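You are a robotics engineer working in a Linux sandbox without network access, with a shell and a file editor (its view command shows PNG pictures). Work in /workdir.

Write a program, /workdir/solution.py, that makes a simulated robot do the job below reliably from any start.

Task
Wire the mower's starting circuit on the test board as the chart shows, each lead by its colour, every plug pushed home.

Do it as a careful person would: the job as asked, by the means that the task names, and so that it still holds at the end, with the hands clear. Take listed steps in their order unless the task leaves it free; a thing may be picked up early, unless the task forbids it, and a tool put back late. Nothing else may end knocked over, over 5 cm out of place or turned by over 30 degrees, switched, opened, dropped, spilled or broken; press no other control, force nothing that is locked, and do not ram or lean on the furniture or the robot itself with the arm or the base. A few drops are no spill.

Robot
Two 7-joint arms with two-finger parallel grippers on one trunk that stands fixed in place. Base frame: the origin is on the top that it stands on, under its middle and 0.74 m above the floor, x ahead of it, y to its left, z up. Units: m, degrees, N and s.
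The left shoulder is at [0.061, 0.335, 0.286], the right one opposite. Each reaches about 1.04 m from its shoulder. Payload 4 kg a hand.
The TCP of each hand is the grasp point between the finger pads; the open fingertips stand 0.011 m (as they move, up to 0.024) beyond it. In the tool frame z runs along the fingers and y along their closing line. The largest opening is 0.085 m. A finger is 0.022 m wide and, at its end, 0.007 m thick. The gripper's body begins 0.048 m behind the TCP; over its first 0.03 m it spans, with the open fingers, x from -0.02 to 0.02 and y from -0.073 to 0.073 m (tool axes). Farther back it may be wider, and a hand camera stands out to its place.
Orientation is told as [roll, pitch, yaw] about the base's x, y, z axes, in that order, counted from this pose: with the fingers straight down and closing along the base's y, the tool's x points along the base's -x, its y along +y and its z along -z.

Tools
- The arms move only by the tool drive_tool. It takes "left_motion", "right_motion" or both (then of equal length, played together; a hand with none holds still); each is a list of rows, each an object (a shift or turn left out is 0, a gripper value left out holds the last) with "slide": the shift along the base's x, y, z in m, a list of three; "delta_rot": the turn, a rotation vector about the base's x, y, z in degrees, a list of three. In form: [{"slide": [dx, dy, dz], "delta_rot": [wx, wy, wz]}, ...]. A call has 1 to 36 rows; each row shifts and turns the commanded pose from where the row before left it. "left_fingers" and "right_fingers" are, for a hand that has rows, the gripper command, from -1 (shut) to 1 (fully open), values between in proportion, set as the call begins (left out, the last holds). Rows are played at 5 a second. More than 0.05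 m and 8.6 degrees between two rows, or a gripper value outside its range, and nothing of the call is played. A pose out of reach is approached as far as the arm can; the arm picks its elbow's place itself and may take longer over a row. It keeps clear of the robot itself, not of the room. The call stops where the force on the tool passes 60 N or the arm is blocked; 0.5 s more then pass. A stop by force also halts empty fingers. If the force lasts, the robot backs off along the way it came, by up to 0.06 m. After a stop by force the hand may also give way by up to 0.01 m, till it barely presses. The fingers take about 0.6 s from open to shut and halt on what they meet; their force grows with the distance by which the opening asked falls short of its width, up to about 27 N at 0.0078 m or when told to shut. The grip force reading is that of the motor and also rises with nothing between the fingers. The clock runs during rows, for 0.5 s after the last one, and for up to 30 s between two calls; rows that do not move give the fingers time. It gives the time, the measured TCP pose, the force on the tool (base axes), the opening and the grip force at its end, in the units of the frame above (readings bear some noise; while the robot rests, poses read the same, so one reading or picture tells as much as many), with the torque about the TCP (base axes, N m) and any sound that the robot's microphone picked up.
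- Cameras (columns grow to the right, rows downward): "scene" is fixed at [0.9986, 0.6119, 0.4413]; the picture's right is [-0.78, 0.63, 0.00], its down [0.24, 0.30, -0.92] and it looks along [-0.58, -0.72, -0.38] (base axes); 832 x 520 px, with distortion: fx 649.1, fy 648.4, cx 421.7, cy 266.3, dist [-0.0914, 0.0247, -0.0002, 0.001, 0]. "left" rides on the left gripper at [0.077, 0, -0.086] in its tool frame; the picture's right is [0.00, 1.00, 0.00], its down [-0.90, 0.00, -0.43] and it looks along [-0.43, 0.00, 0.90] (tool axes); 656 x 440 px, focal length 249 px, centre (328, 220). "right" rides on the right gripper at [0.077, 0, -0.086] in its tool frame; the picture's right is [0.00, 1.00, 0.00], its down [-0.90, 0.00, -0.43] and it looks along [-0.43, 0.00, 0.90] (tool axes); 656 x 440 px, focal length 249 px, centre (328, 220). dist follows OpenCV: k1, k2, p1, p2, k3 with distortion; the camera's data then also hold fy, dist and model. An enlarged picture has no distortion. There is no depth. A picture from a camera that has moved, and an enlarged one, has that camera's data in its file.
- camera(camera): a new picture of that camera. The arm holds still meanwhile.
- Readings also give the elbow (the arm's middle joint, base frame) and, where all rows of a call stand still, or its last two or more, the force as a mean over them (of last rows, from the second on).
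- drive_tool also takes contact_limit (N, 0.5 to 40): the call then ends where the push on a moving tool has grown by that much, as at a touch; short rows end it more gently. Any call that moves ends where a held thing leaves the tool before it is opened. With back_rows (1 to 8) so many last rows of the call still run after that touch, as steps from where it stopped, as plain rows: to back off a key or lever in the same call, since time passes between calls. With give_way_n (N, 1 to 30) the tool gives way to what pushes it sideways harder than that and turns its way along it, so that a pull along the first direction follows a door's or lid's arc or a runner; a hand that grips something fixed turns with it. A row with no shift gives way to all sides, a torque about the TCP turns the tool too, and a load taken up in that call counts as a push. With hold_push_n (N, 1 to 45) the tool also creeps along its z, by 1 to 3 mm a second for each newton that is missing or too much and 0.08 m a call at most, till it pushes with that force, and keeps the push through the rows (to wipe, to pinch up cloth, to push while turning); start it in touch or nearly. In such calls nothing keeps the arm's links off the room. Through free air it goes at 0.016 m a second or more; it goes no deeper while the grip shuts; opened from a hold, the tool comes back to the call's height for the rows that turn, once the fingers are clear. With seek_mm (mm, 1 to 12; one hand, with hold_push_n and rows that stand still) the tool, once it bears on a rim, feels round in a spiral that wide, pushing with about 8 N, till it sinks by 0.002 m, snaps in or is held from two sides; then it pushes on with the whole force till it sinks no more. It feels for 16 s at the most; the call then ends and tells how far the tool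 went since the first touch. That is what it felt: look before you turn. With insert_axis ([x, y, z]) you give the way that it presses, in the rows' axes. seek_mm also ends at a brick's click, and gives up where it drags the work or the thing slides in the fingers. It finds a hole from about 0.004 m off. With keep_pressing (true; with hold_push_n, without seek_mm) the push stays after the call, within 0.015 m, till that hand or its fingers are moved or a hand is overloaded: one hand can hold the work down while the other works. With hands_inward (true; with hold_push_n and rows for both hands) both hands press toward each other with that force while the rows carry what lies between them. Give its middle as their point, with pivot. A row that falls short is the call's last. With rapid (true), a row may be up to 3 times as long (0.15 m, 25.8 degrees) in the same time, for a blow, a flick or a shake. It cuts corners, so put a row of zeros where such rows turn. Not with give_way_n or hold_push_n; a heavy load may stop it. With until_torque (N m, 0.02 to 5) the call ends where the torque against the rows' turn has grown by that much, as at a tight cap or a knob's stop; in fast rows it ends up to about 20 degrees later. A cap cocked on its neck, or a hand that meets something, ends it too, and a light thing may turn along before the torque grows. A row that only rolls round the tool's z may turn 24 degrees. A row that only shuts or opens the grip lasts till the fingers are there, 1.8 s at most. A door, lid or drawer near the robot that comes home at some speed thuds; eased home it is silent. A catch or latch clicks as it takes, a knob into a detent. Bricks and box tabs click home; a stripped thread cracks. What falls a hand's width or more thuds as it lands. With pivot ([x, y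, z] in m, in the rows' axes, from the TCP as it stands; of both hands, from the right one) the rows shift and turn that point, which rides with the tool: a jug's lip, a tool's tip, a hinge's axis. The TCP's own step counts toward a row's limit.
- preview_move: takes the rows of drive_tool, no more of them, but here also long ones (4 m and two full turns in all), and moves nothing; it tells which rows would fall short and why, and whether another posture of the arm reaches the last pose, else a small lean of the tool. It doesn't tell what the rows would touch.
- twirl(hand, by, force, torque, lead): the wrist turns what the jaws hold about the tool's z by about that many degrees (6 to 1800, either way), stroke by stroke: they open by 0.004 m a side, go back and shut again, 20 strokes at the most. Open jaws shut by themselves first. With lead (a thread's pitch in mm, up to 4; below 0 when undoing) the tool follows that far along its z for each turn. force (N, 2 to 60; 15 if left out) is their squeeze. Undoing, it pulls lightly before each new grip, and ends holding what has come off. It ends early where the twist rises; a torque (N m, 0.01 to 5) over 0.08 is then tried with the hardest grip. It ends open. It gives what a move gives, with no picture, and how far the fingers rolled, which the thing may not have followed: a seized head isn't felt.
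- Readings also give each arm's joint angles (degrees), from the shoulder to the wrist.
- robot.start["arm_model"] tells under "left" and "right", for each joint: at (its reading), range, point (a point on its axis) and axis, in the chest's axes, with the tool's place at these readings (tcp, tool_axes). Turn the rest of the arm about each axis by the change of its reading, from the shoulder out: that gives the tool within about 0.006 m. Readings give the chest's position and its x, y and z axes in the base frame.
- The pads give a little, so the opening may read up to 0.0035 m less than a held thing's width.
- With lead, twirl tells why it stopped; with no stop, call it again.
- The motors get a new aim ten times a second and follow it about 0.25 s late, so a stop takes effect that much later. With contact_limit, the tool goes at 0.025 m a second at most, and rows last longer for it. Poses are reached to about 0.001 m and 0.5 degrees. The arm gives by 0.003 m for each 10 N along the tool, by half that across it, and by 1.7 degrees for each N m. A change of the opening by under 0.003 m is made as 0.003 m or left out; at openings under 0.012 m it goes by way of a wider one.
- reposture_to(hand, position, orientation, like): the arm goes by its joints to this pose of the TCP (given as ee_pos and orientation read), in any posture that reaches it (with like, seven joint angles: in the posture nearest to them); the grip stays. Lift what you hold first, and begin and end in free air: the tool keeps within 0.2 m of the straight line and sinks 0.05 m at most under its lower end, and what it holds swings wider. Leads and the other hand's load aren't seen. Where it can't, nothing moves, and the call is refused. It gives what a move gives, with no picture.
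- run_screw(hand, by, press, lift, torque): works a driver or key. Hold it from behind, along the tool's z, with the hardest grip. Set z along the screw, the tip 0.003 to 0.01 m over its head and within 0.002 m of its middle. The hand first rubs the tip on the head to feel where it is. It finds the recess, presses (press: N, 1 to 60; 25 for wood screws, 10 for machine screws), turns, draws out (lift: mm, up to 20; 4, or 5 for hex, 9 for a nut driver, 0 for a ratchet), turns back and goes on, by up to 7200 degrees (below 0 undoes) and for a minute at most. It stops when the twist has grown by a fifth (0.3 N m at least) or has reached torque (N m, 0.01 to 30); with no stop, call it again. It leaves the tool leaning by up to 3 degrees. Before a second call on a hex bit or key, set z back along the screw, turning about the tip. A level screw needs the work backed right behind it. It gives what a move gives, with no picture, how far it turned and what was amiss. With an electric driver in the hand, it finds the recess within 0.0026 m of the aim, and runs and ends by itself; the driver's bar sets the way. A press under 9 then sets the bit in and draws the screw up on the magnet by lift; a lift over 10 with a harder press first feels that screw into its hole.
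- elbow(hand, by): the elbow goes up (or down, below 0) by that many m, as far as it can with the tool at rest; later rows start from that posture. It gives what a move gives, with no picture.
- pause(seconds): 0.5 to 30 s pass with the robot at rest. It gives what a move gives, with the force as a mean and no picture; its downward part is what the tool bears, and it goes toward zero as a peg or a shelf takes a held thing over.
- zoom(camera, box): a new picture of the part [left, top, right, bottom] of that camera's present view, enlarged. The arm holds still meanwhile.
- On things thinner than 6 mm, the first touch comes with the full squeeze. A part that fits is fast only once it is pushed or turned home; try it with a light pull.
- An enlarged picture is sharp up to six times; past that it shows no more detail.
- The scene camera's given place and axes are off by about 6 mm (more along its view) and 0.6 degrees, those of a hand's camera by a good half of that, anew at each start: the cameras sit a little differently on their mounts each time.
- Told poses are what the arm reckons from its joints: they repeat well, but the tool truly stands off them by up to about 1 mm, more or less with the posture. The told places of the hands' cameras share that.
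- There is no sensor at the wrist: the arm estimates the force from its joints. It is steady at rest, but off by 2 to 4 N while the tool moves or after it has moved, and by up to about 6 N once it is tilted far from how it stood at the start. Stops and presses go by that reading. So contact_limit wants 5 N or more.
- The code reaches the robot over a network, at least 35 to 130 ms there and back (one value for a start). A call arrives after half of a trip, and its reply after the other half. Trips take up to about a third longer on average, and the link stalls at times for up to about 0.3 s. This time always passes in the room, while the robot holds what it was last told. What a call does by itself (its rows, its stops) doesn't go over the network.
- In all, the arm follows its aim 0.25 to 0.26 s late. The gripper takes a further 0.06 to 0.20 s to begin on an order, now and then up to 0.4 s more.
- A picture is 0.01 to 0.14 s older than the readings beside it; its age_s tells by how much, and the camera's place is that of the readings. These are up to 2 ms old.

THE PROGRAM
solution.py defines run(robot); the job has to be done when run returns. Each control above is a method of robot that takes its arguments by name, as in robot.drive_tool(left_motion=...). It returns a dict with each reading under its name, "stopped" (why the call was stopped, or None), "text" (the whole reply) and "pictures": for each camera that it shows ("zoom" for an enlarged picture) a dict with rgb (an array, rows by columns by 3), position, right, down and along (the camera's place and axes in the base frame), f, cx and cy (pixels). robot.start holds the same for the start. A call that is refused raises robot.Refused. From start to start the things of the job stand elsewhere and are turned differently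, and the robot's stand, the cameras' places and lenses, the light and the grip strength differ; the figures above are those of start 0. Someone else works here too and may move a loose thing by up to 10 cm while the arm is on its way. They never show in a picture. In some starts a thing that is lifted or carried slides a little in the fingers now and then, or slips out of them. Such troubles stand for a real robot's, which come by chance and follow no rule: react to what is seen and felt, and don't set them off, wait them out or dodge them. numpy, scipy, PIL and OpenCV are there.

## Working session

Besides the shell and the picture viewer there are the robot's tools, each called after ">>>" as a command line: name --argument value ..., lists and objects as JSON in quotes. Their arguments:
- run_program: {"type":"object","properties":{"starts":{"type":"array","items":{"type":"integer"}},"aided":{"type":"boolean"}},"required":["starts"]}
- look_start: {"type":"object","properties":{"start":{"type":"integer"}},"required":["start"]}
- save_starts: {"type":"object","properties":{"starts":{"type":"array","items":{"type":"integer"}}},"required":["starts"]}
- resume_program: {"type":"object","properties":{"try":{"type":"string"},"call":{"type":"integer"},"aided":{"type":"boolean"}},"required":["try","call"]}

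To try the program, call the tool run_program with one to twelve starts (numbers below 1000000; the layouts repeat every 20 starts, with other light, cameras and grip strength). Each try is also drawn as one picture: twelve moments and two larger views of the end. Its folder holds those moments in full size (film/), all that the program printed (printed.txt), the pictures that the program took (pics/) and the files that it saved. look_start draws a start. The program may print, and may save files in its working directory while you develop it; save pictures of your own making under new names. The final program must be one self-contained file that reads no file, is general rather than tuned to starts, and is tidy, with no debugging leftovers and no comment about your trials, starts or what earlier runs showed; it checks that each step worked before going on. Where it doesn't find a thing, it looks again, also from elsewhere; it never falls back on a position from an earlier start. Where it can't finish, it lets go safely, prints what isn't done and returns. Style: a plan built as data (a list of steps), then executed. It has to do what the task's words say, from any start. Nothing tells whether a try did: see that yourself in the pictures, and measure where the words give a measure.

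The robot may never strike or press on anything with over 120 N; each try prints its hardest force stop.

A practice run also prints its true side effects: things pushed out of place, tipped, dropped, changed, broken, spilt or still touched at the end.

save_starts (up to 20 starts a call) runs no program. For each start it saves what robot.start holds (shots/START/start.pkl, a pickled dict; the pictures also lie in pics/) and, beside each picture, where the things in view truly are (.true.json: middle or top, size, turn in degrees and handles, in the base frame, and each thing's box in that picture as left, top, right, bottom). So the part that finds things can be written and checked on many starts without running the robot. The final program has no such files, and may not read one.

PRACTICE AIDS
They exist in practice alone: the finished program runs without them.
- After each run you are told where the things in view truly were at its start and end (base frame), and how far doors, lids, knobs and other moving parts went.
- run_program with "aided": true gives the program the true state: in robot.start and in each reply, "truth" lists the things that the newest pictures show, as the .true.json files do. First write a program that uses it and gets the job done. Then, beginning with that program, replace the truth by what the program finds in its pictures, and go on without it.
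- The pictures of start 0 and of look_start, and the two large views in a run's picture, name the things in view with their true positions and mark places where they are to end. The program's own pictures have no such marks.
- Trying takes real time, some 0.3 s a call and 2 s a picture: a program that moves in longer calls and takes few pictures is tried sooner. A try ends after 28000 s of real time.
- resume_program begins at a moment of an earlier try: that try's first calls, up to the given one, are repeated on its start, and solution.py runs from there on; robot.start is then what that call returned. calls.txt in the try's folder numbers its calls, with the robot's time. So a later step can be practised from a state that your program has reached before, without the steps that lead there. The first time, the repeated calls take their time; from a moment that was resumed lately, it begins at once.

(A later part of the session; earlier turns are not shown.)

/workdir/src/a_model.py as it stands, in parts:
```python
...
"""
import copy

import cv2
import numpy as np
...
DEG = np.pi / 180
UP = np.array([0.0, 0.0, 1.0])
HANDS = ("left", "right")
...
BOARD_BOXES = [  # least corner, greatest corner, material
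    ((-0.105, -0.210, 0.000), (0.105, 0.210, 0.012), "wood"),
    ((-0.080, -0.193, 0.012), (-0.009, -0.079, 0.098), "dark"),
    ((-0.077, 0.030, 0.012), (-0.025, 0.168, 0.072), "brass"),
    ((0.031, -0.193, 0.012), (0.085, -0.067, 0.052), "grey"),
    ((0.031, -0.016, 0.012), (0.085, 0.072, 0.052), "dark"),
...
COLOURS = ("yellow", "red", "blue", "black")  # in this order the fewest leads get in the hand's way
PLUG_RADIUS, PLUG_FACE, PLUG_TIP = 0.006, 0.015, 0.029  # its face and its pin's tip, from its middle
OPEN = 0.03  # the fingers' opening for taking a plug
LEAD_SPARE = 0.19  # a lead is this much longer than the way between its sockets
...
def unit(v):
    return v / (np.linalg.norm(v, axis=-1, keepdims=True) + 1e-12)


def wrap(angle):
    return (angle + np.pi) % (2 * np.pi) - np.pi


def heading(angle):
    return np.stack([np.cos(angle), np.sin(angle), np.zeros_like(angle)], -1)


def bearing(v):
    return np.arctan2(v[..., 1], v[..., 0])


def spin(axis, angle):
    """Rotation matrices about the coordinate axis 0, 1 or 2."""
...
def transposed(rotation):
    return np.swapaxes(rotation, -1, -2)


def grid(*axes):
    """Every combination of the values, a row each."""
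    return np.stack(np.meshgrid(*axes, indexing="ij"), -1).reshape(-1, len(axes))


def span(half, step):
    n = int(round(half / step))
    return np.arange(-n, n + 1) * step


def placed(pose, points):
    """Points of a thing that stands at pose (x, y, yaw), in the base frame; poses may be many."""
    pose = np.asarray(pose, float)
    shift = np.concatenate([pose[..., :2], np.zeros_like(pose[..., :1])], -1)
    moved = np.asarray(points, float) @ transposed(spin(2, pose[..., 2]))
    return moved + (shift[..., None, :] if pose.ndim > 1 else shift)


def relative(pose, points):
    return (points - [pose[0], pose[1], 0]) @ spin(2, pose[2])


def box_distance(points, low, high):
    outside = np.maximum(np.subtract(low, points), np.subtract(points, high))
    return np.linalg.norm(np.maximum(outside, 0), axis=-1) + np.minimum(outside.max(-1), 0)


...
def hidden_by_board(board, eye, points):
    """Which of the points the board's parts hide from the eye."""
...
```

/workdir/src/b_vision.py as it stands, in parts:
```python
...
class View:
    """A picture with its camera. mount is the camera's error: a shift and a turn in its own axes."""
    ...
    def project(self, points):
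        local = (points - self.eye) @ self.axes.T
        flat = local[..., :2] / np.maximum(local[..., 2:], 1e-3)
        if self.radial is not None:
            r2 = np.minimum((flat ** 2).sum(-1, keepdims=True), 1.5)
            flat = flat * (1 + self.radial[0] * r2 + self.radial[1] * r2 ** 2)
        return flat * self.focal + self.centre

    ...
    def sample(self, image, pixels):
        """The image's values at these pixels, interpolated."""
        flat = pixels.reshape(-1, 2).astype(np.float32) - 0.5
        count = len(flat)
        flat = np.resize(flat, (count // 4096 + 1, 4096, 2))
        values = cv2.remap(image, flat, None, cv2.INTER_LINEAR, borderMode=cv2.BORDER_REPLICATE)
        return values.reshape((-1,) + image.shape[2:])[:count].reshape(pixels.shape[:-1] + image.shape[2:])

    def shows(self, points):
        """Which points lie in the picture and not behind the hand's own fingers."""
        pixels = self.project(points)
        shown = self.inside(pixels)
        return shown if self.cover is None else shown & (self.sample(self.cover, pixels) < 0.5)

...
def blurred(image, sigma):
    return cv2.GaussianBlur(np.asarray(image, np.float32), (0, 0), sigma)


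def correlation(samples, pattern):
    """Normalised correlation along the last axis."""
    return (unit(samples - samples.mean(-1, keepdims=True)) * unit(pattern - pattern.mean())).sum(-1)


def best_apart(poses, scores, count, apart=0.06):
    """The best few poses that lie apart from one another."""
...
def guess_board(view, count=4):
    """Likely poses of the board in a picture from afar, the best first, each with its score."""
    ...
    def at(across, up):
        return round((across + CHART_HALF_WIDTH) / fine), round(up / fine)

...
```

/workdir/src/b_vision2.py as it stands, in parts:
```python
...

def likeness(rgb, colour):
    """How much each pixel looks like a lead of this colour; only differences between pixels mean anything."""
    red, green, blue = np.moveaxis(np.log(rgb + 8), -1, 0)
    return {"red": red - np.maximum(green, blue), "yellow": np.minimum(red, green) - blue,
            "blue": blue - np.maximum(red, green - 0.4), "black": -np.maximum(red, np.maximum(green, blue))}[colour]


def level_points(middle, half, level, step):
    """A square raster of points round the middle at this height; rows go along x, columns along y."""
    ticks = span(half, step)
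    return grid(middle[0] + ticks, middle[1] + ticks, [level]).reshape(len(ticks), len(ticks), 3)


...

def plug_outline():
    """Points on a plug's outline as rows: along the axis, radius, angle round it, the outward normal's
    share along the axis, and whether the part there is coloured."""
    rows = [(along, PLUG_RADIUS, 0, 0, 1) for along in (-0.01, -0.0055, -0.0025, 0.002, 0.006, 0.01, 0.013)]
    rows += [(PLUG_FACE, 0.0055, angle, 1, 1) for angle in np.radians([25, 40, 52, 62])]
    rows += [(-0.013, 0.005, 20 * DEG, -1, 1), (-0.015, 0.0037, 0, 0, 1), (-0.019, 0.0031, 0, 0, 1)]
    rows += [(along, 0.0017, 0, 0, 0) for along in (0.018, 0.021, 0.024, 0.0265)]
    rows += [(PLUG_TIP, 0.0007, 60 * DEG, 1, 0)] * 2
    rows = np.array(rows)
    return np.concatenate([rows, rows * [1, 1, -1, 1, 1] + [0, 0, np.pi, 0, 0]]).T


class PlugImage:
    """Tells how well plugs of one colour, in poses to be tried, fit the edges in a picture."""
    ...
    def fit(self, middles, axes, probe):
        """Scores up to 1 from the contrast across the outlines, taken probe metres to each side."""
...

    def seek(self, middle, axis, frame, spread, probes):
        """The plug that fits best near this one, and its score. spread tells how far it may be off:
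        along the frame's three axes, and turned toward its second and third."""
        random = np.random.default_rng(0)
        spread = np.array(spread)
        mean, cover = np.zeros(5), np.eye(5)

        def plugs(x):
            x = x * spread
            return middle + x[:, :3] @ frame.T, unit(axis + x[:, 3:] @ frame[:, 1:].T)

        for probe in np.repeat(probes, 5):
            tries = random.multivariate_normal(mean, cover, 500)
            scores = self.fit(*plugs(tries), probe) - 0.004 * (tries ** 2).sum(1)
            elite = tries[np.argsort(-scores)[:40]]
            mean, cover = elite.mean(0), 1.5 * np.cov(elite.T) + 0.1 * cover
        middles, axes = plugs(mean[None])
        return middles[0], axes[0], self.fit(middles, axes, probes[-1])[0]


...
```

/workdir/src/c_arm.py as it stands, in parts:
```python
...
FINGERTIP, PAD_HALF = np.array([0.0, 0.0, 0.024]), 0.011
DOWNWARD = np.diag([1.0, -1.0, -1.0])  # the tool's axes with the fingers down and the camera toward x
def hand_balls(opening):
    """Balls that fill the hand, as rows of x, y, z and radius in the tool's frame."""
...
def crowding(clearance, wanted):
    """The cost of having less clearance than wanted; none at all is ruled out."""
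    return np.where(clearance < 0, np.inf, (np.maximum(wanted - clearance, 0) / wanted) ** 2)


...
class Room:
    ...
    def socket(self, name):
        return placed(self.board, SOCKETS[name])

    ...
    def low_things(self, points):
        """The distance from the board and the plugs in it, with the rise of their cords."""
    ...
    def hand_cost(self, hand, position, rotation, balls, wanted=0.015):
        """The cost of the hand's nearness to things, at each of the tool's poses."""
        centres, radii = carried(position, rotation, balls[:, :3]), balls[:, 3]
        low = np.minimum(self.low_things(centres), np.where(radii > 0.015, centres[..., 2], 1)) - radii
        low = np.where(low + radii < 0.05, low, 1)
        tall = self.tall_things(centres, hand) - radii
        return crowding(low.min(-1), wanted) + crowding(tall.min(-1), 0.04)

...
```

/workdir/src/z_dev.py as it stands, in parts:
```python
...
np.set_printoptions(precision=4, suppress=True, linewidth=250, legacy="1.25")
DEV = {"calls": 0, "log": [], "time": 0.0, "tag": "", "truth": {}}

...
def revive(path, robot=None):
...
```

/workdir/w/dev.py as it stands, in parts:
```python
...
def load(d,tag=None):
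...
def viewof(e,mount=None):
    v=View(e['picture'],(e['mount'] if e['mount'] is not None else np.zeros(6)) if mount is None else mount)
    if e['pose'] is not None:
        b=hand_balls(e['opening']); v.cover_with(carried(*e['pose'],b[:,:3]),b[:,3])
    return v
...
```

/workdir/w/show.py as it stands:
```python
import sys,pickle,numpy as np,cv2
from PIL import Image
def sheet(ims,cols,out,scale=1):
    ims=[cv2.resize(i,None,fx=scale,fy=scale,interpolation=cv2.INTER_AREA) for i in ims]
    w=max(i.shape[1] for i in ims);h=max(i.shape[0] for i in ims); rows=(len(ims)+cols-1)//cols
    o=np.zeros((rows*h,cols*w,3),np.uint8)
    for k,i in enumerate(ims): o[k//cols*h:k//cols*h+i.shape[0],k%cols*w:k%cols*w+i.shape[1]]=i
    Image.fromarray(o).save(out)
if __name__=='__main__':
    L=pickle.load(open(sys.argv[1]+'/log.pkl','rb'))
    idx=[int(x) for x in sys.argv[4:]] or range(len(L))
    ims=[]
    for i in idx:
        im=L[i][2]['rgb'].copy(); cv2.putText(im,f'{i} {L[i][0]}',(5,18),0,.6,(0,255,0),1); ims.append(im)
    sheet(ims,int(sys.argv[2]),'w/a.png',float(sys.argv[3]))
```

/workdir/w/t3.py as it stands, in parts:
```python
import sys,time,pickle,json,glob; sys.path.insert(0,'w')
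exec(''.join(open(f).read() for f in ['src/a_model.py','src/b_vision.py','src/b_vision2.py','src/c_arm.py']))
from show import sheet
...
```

```bash
cd /workdir && cat > w/t5.py <<'EOF'
from dev import *
import json
T=json.load(open(f'/workdir/shots/0/pics/000_scene.true.json'))['things']
print([ (t['name']) for t in T]); print([t for t in T if 'plug' in t['name']][0])
for s in range(20):
    st=pickle.load(open(f'/workdir/shots/{s}/start.pkl','rb')); p=st['pictures']['scene']
    b=guess_board(View(p),1)[0][1]
    d=np.array(p['position'])-b*[1,1,0]
    print(s,np.round(b[:2],2),'cam bearing %.0f dist %.2f z %.2f'%(bearing(d)/DEG,np.linalg.norm(d),d[2]),end=' | ')
    if s%3==2: print()
EOF
python3 w/t5.py
```

```text
['red lead', 'red plug', 'red plug', 'blue lead', 'blue plug', 'blue plug', 'black lead', 'black plug', 'black plug', 'yellow lead', 'yellow plug', 'yellow plug', 'wiring chart']
{'name': 'red plug', 'centre': [0.546, -0.518, 0.006], 'size': [0.012, 0.012, 0.05], 'yaw': 115.0, 'tilt': 90, 'foot_top_z': [-0.002, 0.013], 'box': [228, 244, 247, 254]}
0 [ 0.44 -0.07] cam bearing 51 dist 0.99 z 0.44 | 1 [ 0.42 -0.15] cam bearing -66 dist 0.96 z 0.46 | 2 [ 0.21 -0.53] cam bearing -59 dist 1.05 z 0.44 | 
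3 [ 0.43 -0.1 ] cam bearing 39 dist 1.04 z 0.62 | 4 [ 0.43 -0.09] cam bearing 40 dist 0.98 z 0.39 | 5 [ 0.22 -0.51] cam bearing -55 dist 1.06 z 0.87 | 
6 [ 0.23 -0.51] cam bearing -46 dist 1.01 z 0.41 | 7 [ 0.22 -0.53] cam bearing -62 dist 0.94 z 0.34 | 8 [ 0.22 -0.53] cam bearing -58 dist 0.98 z 0.43 | 
9 [ 0.21 -0.51] cam bearing 47 dist 1.03 z 0.36 | 10 [ 0.25 -0.61] cam bearing -65 dist 0.89 z 0.39 | 11 [ 0.42 -0.08] cam bearing 51 dist 1.02 z 0.49 | 
12 [0.43 0.01] cam bearing 63 dist 1.03 z 0.47 | 13 [ 0.42 -0.09] cam bearing 50 dist 1.45 z 1.03 | 14 [ 0.25 -0.5 ] cam bearing 43 dist 1.04 z 0.48 | 
15 [ 0.25 -0.38] cam bearing 47 dist 0.99 z 0.41 | 16 [ 0.21 -0.47] cam bearing -75 dist 0.95 z 0.47 | 17 [ 0.2  -0.45] cam bearing -56 dist 1.08 z 0.57 | 
18 [ 0.2 -0.4] cam bearing -12 dist 1.11 z 1.07 | 19 [ 0.23 -0.46] cam bearing -60 dist 0.96 z 0.35 | 
```

```bash
cd /workdir && python3 - <<'EOF'
import re
p='src/b_vision2.py'; s=open(p).read()
a=s.index('def level_points'); b=s.index('def plug_outline')
s=s[:a]+'''def raster(board, low, high, step):
    """Points where a plug's axis would lie, on the table or the board, between two corners in the
    board's frame; rows go along x, columns along y."""
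    xs, ys = np.arange(low[0], high[0], step), np.arange(low[1], high[1], step)
    points = grid(xs, ys, [PLUG_RADIUS])
    for least, greatest, _ in BOARD_BOXES:
        points[box_distance(points[:, :2], least[:2], greatest[:2]) < 0, 2] = greatest[2] + PLUG_RADIUS
    return placed(board, points).reshape(len(xs), len(ys), 3)


def plug_pattern():
    """Points on and round a lying plug as rows: along its axis, aside, and whether they have its colour."""
    body = [-0.01, -0.005, 0.0, 0.005, 0.009, 0.013]
    return np.concatenate([
        grid(body, [-0.004, 0, 0.004], [1]), grid([-0.015, -0.019, -0.024, -0.029], [0], [1]),
        grid(body, [-0.0085, 0.0085], [0]), grid([-0.018, -0.023, -0.028], [-0.0062, 0.0062], [0]),
        grid([0.018, 0.023], [-0.0045, 0, 0.0045], [0])]).T


def spot_plugs(view, colour, points, allowed, count):
    """Plugs that seem to lie at the raster's allowed points, the best first: score up to 1, middle, axis."""
    image = blurred(likeness(view.rgb, colour), 0.8)
    flat = view.sample(image, view.project(points))
    pixel = np.linalg.norm(points[0, 1, :2] - points[0, 0, :2])
    blobs = blurred(flat, 0.003 / pixel) - blurred(flat, 0.01 / pixel)
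    blobs[~(allowed & view.shows(points))] = 0
    middles = points[blobs > max(0.08, np.sort(blobs, None)[-min(2500, blobs.size)])]
    if not len(middles):
        return []
    (along, aside, coloured), rows = plug_pattern(), []
    for yaw in np.arange(40) * 9 * DEG:
        offsets = np.outer(along, heading(yaw)) + np.outer(aside, heading(yaw + np.pi / 2))
        values = view.sample(image, view.project(middles[:, None] + offsets))
        contrast = values[:, coloured == 1].mean(1) - values[:, coloured == 0].mean(1)
        rows.append(np.c_[middles, np.full(len(middles), yaw), correlation(values, coloured) * np.tanh(abs(contrast) / 0.3)])
    rows = np.concatenate(rows)
    return [(row[4], row[:3], heading(row[3])) for row in best_apart(rows, rows[:, 4], count, 0.015) if row[4] > 0.4]


'''+s[b:]
a=s.index('    def seek(self')
s=s[:a].rstrip()+'''


def fit_plug(images, middle, axis, frame, spread, probes):
    """The plug near this one that fits the pictures best: score up to 1, middle, axis. spread tells how far
    it may be off: along the frame's three axes, and turned toward its second and third."""
    random = np.random.default_rng(0)
    mean, cover = np.zeros(5), np.eye(5)

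    def plugs(x):
        x = x * spread
        return middle + x[:, :3] @ frame.T, unit(axis + x[:, 3:] @ frame[:, 1:].T)

    def scores(x, probe):
        return np.mean([image.fit(*plugs(x), probe) for image in images], 0)

    for probe in np.repeat(probes, 5):
        tries = random.multivariate_normal(mean, cover, 500)
        elite = tries[np.argsort(0.004 * (tries ** 2).sum(1) - scores(tries, probe))[:40]]
        mean, cover = elite.mean(0), 1.5 * np.cov(elite.T) + 0.1 * cover
    middles, axes = plugs(mean[None])
    return Plug(scores(mean[None], probes[-1])[0], middles[0], axes[0])


def find_plugs(view, colour, points, allowed):
    """The plugs of this colour that lie at the raster's allowed points, the surest first."""
    images, plugs = [PlugImage(view, colour)], []
    for match, middle, axis in spot_plugs(view, colour, points, allowed, 4):
        score, middle, axis = fit_plug(images, middle, axis, spin(2, bearing(axis)),
                                       (0.002, 0.001, 0.0005, 0.08, 0.04), (0.0015, 0.0007))
        plugs.append(Plug(match * score, middle, axis))
        DEV["found"].append((colour, match, score, middle, axis))
    return sorted(plugs, key=lambda plug: -plug.score)


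class Table:
    """A map of where the table was last seen bare."""

    CORNER, STEP = np.array([0.45, 0.75]), 0.003

    def __init__(self, board):
        self.board, self.points = board, raster(board, -self.CORNER, self.CORNER, self.STEP)
        self.points[..., 2] = 0
        self.bare = np.zeros(self.points.shape[:2], bool)
        self.leads = {colour: self.bare.copy() for colour in COLOURS}

    def update(self, view, seen):
        """Takes in a picture from above; seen tells at which of the map's points nothing stands in its way."""
        rgb = view.sample(blurred(view.rgb, 0.6), view.project(self.points))
        logs = np.log(rgb + 8)
        tint = logs[..., [0, 2]] - logs[..., 1:2]
        grey = seen & (np.abs(tint[..., 0] - tint[..., 1]) < 0.45)
        if grey.sum() < 500:
            return
        tint -= np.median(tint[grey], 0)
        rough = cv2.morphologyEx(logs[..., 1], cv2.MORPH_GRADIENT, np.ones((3, 3))) > 0.35
        plain = (np.abs(tint[..., 0] - tint[..., 1]) < 0.45) & (np.abs(tint) < 0.33).all(-1)
        self.bare[seen] = (plain & ~rough)[seen]
        for colour in COLOURS:
            thin = cv2.morphologyEx(likeness(rgb, colour), cv2.MORPH_TOPHAT, np.ones((7, 7))) > 0.3
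            if colour == "black":
                thin &= np.abs(tint).max(-1) < 0.33
            self.leads[colour][seen] = (distance_transform_edt(~thin) <= 2)[seen]

    def free_round(self, points, colour):
        """How far from each point the table is bare, but for the lead of this colour."""
        cells = (relative(self.board, points)[..., :2] + self.CORNER) / self.STEP
        distances = distance_transform_edt(self.bare | self.leads[colour]) * self.STEP
        return map_coordinates(distances, np.moveaxis(cells, -1, 0), order=1)


'''
s=s.replace('''def likeness(''','''Plug = namedtuple("Plug", "score middle axis")  # the axis points to the pin


def likeness(''')
open(p,'w').write(s)
p='src/a_model.py'; s=open(p).read()
s=s.replace('import copy\n','import copy\nfrom collections import namedtuple\n').replace('OPEN = 0.03  #','OPEN = 0.022  #')
open(p,'w').write(s)
EOF
cat > src/e_plan.py <<'EOF'
# ---------------------------------------------------------------------------------------------
# Planning how to handle a plug. A state is six numbers: the held plug's middle, its yaw, its
# pitch (pin down) and the hand's lean over its cord. A way is a row of states.
# ---------------------------------------------------------------------------------------------

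UPRIGHT_LEANS = np.radians([40, 45, 52])  # a plug held like this can be stood in a socket
ALL_LEANS = np.radians([-40, -20, 0, 20, 45])
RISES = (0.01, 0.05, 0.1)
HOVER = 0.012  # the pin's height over a socket while the camera lines it up
Move = namedtuple("Move", "cost hand states joints")
NO_MOVE = Move(np.inf, None, None, None)


def plug_frames(states):
    return spin(2, states[..., 3]) @ spin(1, states[..., 4])


def tool_poses(states):
    """The tool's positions and rotations. The pads' lowest corners reach just past the plug's axis."""
    frame, lean = plug_frames(states), states[..., 5]
    rotation = frame @ spin(1, -lean) @ DOWNWARD
    height = PAD_HALF * np.abs(np.sin(lean)) + 0.001 - PLUG_RADIUS
    tip = states[..., :3] + 0.0015 * frame[..., 0] + height[..., None] * frame[..., 2]
    return tip - rotation @ FINGERTIP, rotation


def state_of(plug, lean=0.0):
    return np.r_[plug.middle, bearing(plug.axis), -np.arcsin(plug.axis[2]), lean]


def raised(states, height):
    return states + height * np.eye(6)[2]


def tail(states):
    """Where the cord can begin to bend."""
    return states[..., :3] - 0.05 * plug_frames(states)[..., 0]


def approach(states):
    """Ways from where the camera has a clear sight of the plug to over it, and down."""
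    over = raised(states, 0.05)
    back = over + np.concatenate([[-0.035, -0.035, 0] * heading(states[..., 3]), np.zeros_like(states[..., 3:])], -1)
    return np.stack([raised(back, 0.015), over, states], -2)


def carry(starts, ends):
    """Ways from each start to each end, high and low, and turning either way where the turn is wide.
    Gives the ways and, for each, which start and end it joins."""
    pairs = grid(np.arange(len(starts)), np.arange(len(ends)), np.arange(len(RISES)), [0, 1])
    first, last = starts[pairs[:, 0]], ends[pairs[:, 1]].copy()
    turn = wrap(last[:, 3] - first[:, 3])
    turn -= 2 * np.pi * np.sign(turn) * pairs[:, 3]
    last[:, 3] = first[:, 3] + turn
    t = np.linspace(0, 1, 8)
    ways = first[:, None] + t[:, None] * (last - first)[:, None]
    level = np.maximum(first[:, 2], last[:, 2])[:, None] + np.take(RISES, pairs[:, 2])[:, None]
    ways[:, 1:-1, 2] = level
    ways[:, 1, 2] = np.minimum(level[:, 0], first[:, 2] + 0.09)
    ways[..., :2] = first[:, None, :2] + np.clip(1.3 * t - 0.15, 0, 1)[:, None] * (last - first)[:, None, :2]
    kept = (pairs[:, 3] == 0) | ((np.abs(turn) > np.pi) & (np.abs(turn) < 240 * DEG))
    return ways[kept], pairs[kept, 0], pairs[kept, 1]


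def cheapest(costs, count):
    """The indices of the few least costs that are finite."""
    order = np.argsort(costs)[:count]
    return order[np.isfinite(costs[order])]


class Planner:
    """Plans the moves of one plug of a lead, given the state of its other plug."""

    def __init__(self, rig, table, colour, length, partner, anchored):
        self.rig, self.room, self.table, self.colour = rig, rig.room, table, colour
        self.length, self.partner, self.anchored = length, partner, anchored

    def shortfall(self, states):
        """By how much the cord is too short to reach to these states without pulling."""
        if self.partner is None:
            return np.full(states.shape[:-1], -1.0)
        return np.linalg.norm(tail(states) - tail(self.partner), axis=-1) + 0.11 - self.length

    def rate(self, hand, ways, cost=0.0, start=None, effort=0.0):
        """The ways' costs with the hand's, the arm's and the cord's share, and the joint angles along them."""
        shortfall = self.shortfall(ways).max(1)
        cost = cost + (2 * crowding(0.02 - shortfall, 0.05) if self.anchored else 8 * np.maximum(shortfall, 0))
        position, rotation = tool_poses(ways)
        open_ = np.isfinite(cost)
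        nearness = self.room.hand_cost(hand, position[open_], rotation[open_], hand_balls(OPEN))
        cost[open_] += nearness.max(1) + nearness.mean(1)
        return self.rig.rate(hand, position, rotation, cost, start, effort)

    def carry_cost(self, ways):
        """The cost of twisting the cord and of passing close over the board."""
        inner = ways[:, 1:-1]
        ends = inner[..., None, :3] + np.outer([0, PLUG_TIP], [1, 0, 0]) @ transposed(plug_frames(inner))
        clearance = self.room.low_things(ends).min((1, 2)) - PLUG_RADIUS
        return 0.15 * (ways[:, -1, 3] - ways[:, 0, 3]) ** 2 + 2 * crowding(clearance - 0.005, 0.03)

    def grips(self, hand, state, leans, count):
        """The best few states for taking the plug that lies in this state, and their costs."""
        turn, lean = grid(np.radians([-14, -7, 0, 7, 14]), leans).T
        states = state + np.outer(turn, np.eye(6)[3]) + np.outer(lean - state[5], np.eye(6)[5])
        costs = 8 * turn ** 2 + 0.3 * np.abs(lean) + 0.8 * (lean < 0) + 6 * np.maximum(lean - 45 * DEG, 0) ** 2
        best = cheapest(self.rate(hand, approach(states), costs)[0], count)
        return states[best], costs[best]

    def stands(self, hand, socket, lean, count):
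        """The best few states for the plug seated in the socket, and their costs."""
        yaws = np.arange(24) * 15 * DEG
        states = grid(*(self.room.socket(socket) + UP * PLUG_FACE)[:, None], yaws, [np.pi / 2], [lean])
        costs = 0.25 * (1 - np.cos(yaws - self.room.board[2]))  # the camera goes by the labels in front
        if self.partner is not None:  # the cord should leave away from the hand
            costs += 0.8 * np.maximum(np.cos(yaws - bearing(self.partner[:3] - states[0, :3])) + 0.2, 0) ** 2
        best = cheapest(self.rate(hand, np.stack([raised(states, 0.05), states], 1), costs)[0], count)
        return states[best], costs[best]

    def best_way(self, hand, starts, start_costs, ends, end_costs, drop, held):
        """The best move from one of the starts to one of the ends, which it comes down to by drop. It begins
        with the plug in the hand if held, else with the hand's approach."""
        if not len(starts) or not len(ends):
            return NO_MOVE
        ways, first, last = carry(raised(starts, 0 if held else 0.04), raised(ends, drop))
        ways[..., 5] = ways[:, :1, 5]
        costs = start_costs[first] + end_costs[last] + self.carry_cost(ways)
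        ways = np.concatenate([ways, raised(ways[:, -1:], -drop)], 1)
        if not held:
            ways = np.concatenate([approach(starts[first]), ways], 1)
        costs, joints = self.rate(hand, ways, costs, self.rig.joints(hand), 3.0 if held else 0.03)
        return Move(costs.min(), hand, ways[costs.argmin()], joints[costs.argmin()])

    def to_socket(self, hand, state, socket, held=False):
        """The best move of the plug from this state straight into the socket."""
        moves = [NO_MOVE]
        for lean in [state[5]] if held else UPRIGHT_LEANS:
            starts = (state[None], np.zeros(1)) if held else self.grips(hand, state, [lean], 2)
            if len(starts[0]):
                ends = self.stands(hand, socket, lean, 24 if held else 10)
                moves.append(self.best_way(hand, *starts, *ends, PLUG_TIP - PLUG_FACE + HOVER + 0.015, held))
        return min(moves, key=lambda move: move.cost)

    def spots(self, near):
        """States for the plug laid down on bare table, and their costs."""
        places = placed(self.room.board, grid(span(0.33, 0.03), span(0.6, 0.03), [PLUG_RADIUS]))
        places = places[self.table.free_round(places, self.colour) > 0.02]
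        yaws = np.arange(18) * 20 * DEG
        states = np.c_[np.repeat(places, len(yaws), 0), np.tile(grid(yaws, [0], [45 * DEG]), (len(places), 1))]
        ends = states[:, None, :3] + np.array([-0.04, -0.015, 0.02])[:, None] * heading(states[:, 3:4])
        costs = 2 * crowding(self.table.free_round(ends, self.colour).min(1) - 0.012, 0.04)
        costs += 2 * np.linalg.norm(states[:, :3] - near[:3], axis=1)
        if self.partner is not None:  # a cord that is bent back springs round when the plug is let go
            away = states[:, :3] - self.partner[:3]
            costs += 0.25 * wrap(states[:, 3] - bearing(away)) ** 2 + 2 * crowding(np.linalg.norm(away, axis=1) - 0.05, 0.07)
            costs += 2 * crowding(-self.shortfall(states), 0.04) if self.anchored else 8 * np.maximum(self.shortfall(states), 0)
        best = cheapest(costs, 2500)
        return states[best], costs[best]

    def to_spot(self, hands, state, socket, held=False):
        """The best move of the plug to a spot from where it can go into the socket, and the hand for that."""
        spots, spot_costs = self.spots(state)
        options = [(NO_MOVE, None)]
        for taker in HANDS if len(spots) else ():
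            stands, stand_costs = self.stands(taker, socket, 45 * DEG, 8)
            ready = self.rate(taker, np.stack([raised(spots, 0.05), spots], 1), spot_costs)[0]
            best = self.spread_out(spots, ready, 30)
            if not len(best) or not len(stands):
                continue
            ways, first, last = carry(raised(spots[best], 0.04), raised(stands, 0.04))
            costs = stand_costs[last] + self.carry_cost(ways)
            ways = np.concatenate([spots[best][first, None], ways, raised(ways[:, -1:], -0.04)], 1)
            onward = np.full(len(best), np.inf)
            np.minimum.at(onward, first, self.rate(taker, ways, costs)[0])
            onward += spot_costs[best]
            for hand in hands:
                starts, start_costs = (state[None], np.zeros(1)) if held else self.grips(hand, state, ALL_LEANS, 5)
                for start, cost in zip(starts, start_costs):
                    ends = spots[best] + (start[5] - 45 * DEG) * np.eye(6)[5]
                    few = cheapest(self.rate(hand, ends[:, None], onward + 1.5 * (hand != taker))[0], 8)
                    move = self.best_way(hand, start[None], cost[None], ends[few], onward[few] + 1.5 * (hand != taker), 0.04, held)
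                    options.append((move, taker))
        return min(options, key=lambda option: option[0].cost)

    @staticmethod
    def spread_out(states, costs, count):
        """The indices of the cheapest states that differ from one another."""
        costs, best = costs.copy(), []
        while len(best) < count and np.isfinite(costs.min()):
            best.append(costs.argmin())
            change = states - states[best[-1]]
            costs[(np.linalg.norm(change[:, :2], axis=1) < 0.05) & (np.abs(wrap(change[:, 3])) < 30 * DEG)] = np.inf
        return np.array(best, int)


EOF
sed -i 's/"truth": {}}/"truth": {}, "found": []}/' src/z_dev.py
cat > w/t6.py <<'EOF'
from dev import *
for d in sorted(glob.glob('/workdir/runs/013_*')):
    last=sorted(glob.glob(d+'/state_*.pkl'),key=lambda p:int(p.split('_')[-1][:-4]))[-1]
    _,job=revive(last); rig=job.rig; room=job.room
    L=load(d); truth={}
    table=Table(room.board); ims=[]
    for e in L[-2:]:
        v=viewof(e); table.update(v, v.shows(table.points)&~hidden_by_board(room.board,v.eye,table.points))
    Image=np.dstack([table.bare*120+table.leads['red']*100+table.leads['yellow']*100,table.bare*120+table.leads['yellow']*100+table.leads['black']*100,table.bare*120+table.leads['blue']*100]).clip(0,255).astype(np.uint8)
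    cv2.imwrite(f'/workdir/w/map_{d[-2:]}.png',Image[...,::-1])
    T=[t for e in L[-2:] for t in e['truth']]
    for c in COLOURS:
        P={tuple(t['centre']):t['yaw'] for t in T if t['name']==c+' plug'}
        P=[np.r_[np.array(k)-.004*heading(np.array((y-90)*DEG)),(y-90)*DEG,0,0] for k,y in P.items()]
        if len(P)!=2: print(d[-7:],c,'n',len(P)); continue
        S=sorted(job.wiring[c],key=lambda n:np.linalg.norm(room.socket(n)-P[0][:3]))
        Lg=np.linalg.norm(room.socket(S[0])-room.socket(S[1]))+LEAD_SPARE
        P.sort(key=lambda p:np.linalg.norm(p[:2]-room.board[:2]))
        def show(pl,st,sock):
            t=time.time(); ms=[pl.to_socket(h,st,sock) for h in HANDS]; t1=time.time()-t
            m=min(ms,key=lambda m:m.cost); s='direct %.1f %s az %.0f'%(m.cost,m.hand,0 if m.states is None else wrap(m.states[-1,3])/DEG)
            if m.cost>4:
                t=time.time(); m,tk=pl.to_spot(HANDS,st,sock); s+=' | spot %.1f %s>%s %s (%.0fs)'%(m.cost,m.hand,tk,None if m.states is None else np.round(np.r_[m.states[-1,:2]-st[:2],(m.states[-1,3]-st[3])/DEG,m.states[-1,5]/DEG],2),time.time()-t)
            return s+' (%.1fs)'%t1
        a=show(Planner(rig,table,c,Lg,P[1],False),P[0],S[0])
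        anchor=np.r_[room.socket(S[0])+UP*PLUG_FACE,0,np.pi/2,0]; room.plugged.append(S[0])
        w=P[1][:3]-anchor[:3]; w[2]=0; r=min(np.linalg.norm(w),np.sqrt((Lg-.085)**2-anchor[2]**2))
        st=np.r_[anchor[:2]+unit(w)[:2]*r,.006,bearing(w),0,0]
        print(d[-7:],c,a,'||',show(Planner(rig,table,c,Lg,anchor,True),st,S[1])); room.plugged.append(S[1])
sheet([cv2.imread(p)[...,::-1] for p in sorted(glob.glob('/workdir/w/map_*.png'))],2,'/workdir/w/a.png',1.5)
EOF
time python3 w/t6.py
```

```text
_start1 yellow direct 2.3 right az -15 (0.4s) || direct 1.7 left az 45 (0.7s)
_start1 red direct 2.8 right az 30 (0.4s) || direct 2.4 left az 0 (0.6s)
_start1 blue direct 1.5 right az -15 (0.2s) || direct 1.9 right az -45 (0.2s)
_start1 black direct inf None az 0 | spot 1.6 right>right [ 0.1   0.01 55.    0.  ] (3s) (0.0s) || direct inf None az 0 | spot 1.5 right>right [ 0.15  0.03 30.97  0.  ] (2s) (0.0s)
start10 yellow direct 4.3 right az -15 | spot 3.4 right>right [  0.12   0.01 -21.     0.  ] (3s) (0.1s) || direct inf None az 0 | spot 6.1 right>right [  0.17  -0.26 -15.45 -40.  ] (1s) (0.0s)
start10 red direct 1.8 right az 15 (0.3s) || direct 2.3 right az 0 (0.2s)
start10 blue direct 3.1 left az 15 (0.1s) || direct inf None az 0 | spot 6.5 right>right [ -0.07   0.02  92.08 -40.  ] (1s) (0.0s)
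start10 black direct inf None az 0 | spot 1.0 right>right [ 0.1  -0.02 43.    0.  ] (2s) (0.0s) || direct inf None az 0 | spot 1.2 right>right [ 0.12 -0.   47.17  0.  ] (2s) (0.0s)
start14 yellow direct 3.3 left az 45 (0.1s) || direct inf None az 0 | spot 5.7 right>right [  0.11  -0.24  -2.99 -20.  ] (1s) (0.0s)
start14 red direct 1.7 right az 15 (0.4s) || direct 2.3 right az -15 (0.3s)
start14 blue direct 2.2 left az 15 (0.1s) || direct inf None az 0 | spot 7.2 left>right [-0.03 -0.11 77.12  0.  ] (1s) (0.0s)
start14 black direct 1.5 right az 30 (0.4s) || direct 1.2 right az -15 (0.2s)
start29 yellow direct 3.1 left az 45 (0.1s) || direct inf None az 0 | spot 5.7 right>right [  0.14  -0.28 -29.89 -20.  ] (1s) (0.0s)
start29 red direct 1.9 right az 15 (0.3s) || direct 2.3 right az -0 (0.2s)
start29 blue direct inf None az 0 | spot 2.8 right>right [   0.     -0.19 -104.      0.  ] (2s) (0.0s) || direct inf None az 0 | spot 2.7 right>right [ 0.04 -0.11 20.65  0.  ] (2s) (0.0s)
start29 black direct 1.5 right az 15 (0.3s) || direct inf None az 0 | spot 1.2 right>right [ 0.13  0.04 43.01  0.  ] (1s) (0.0s)
real	0m30.551s
user	0m29.460s
sys	0m0.728s
```

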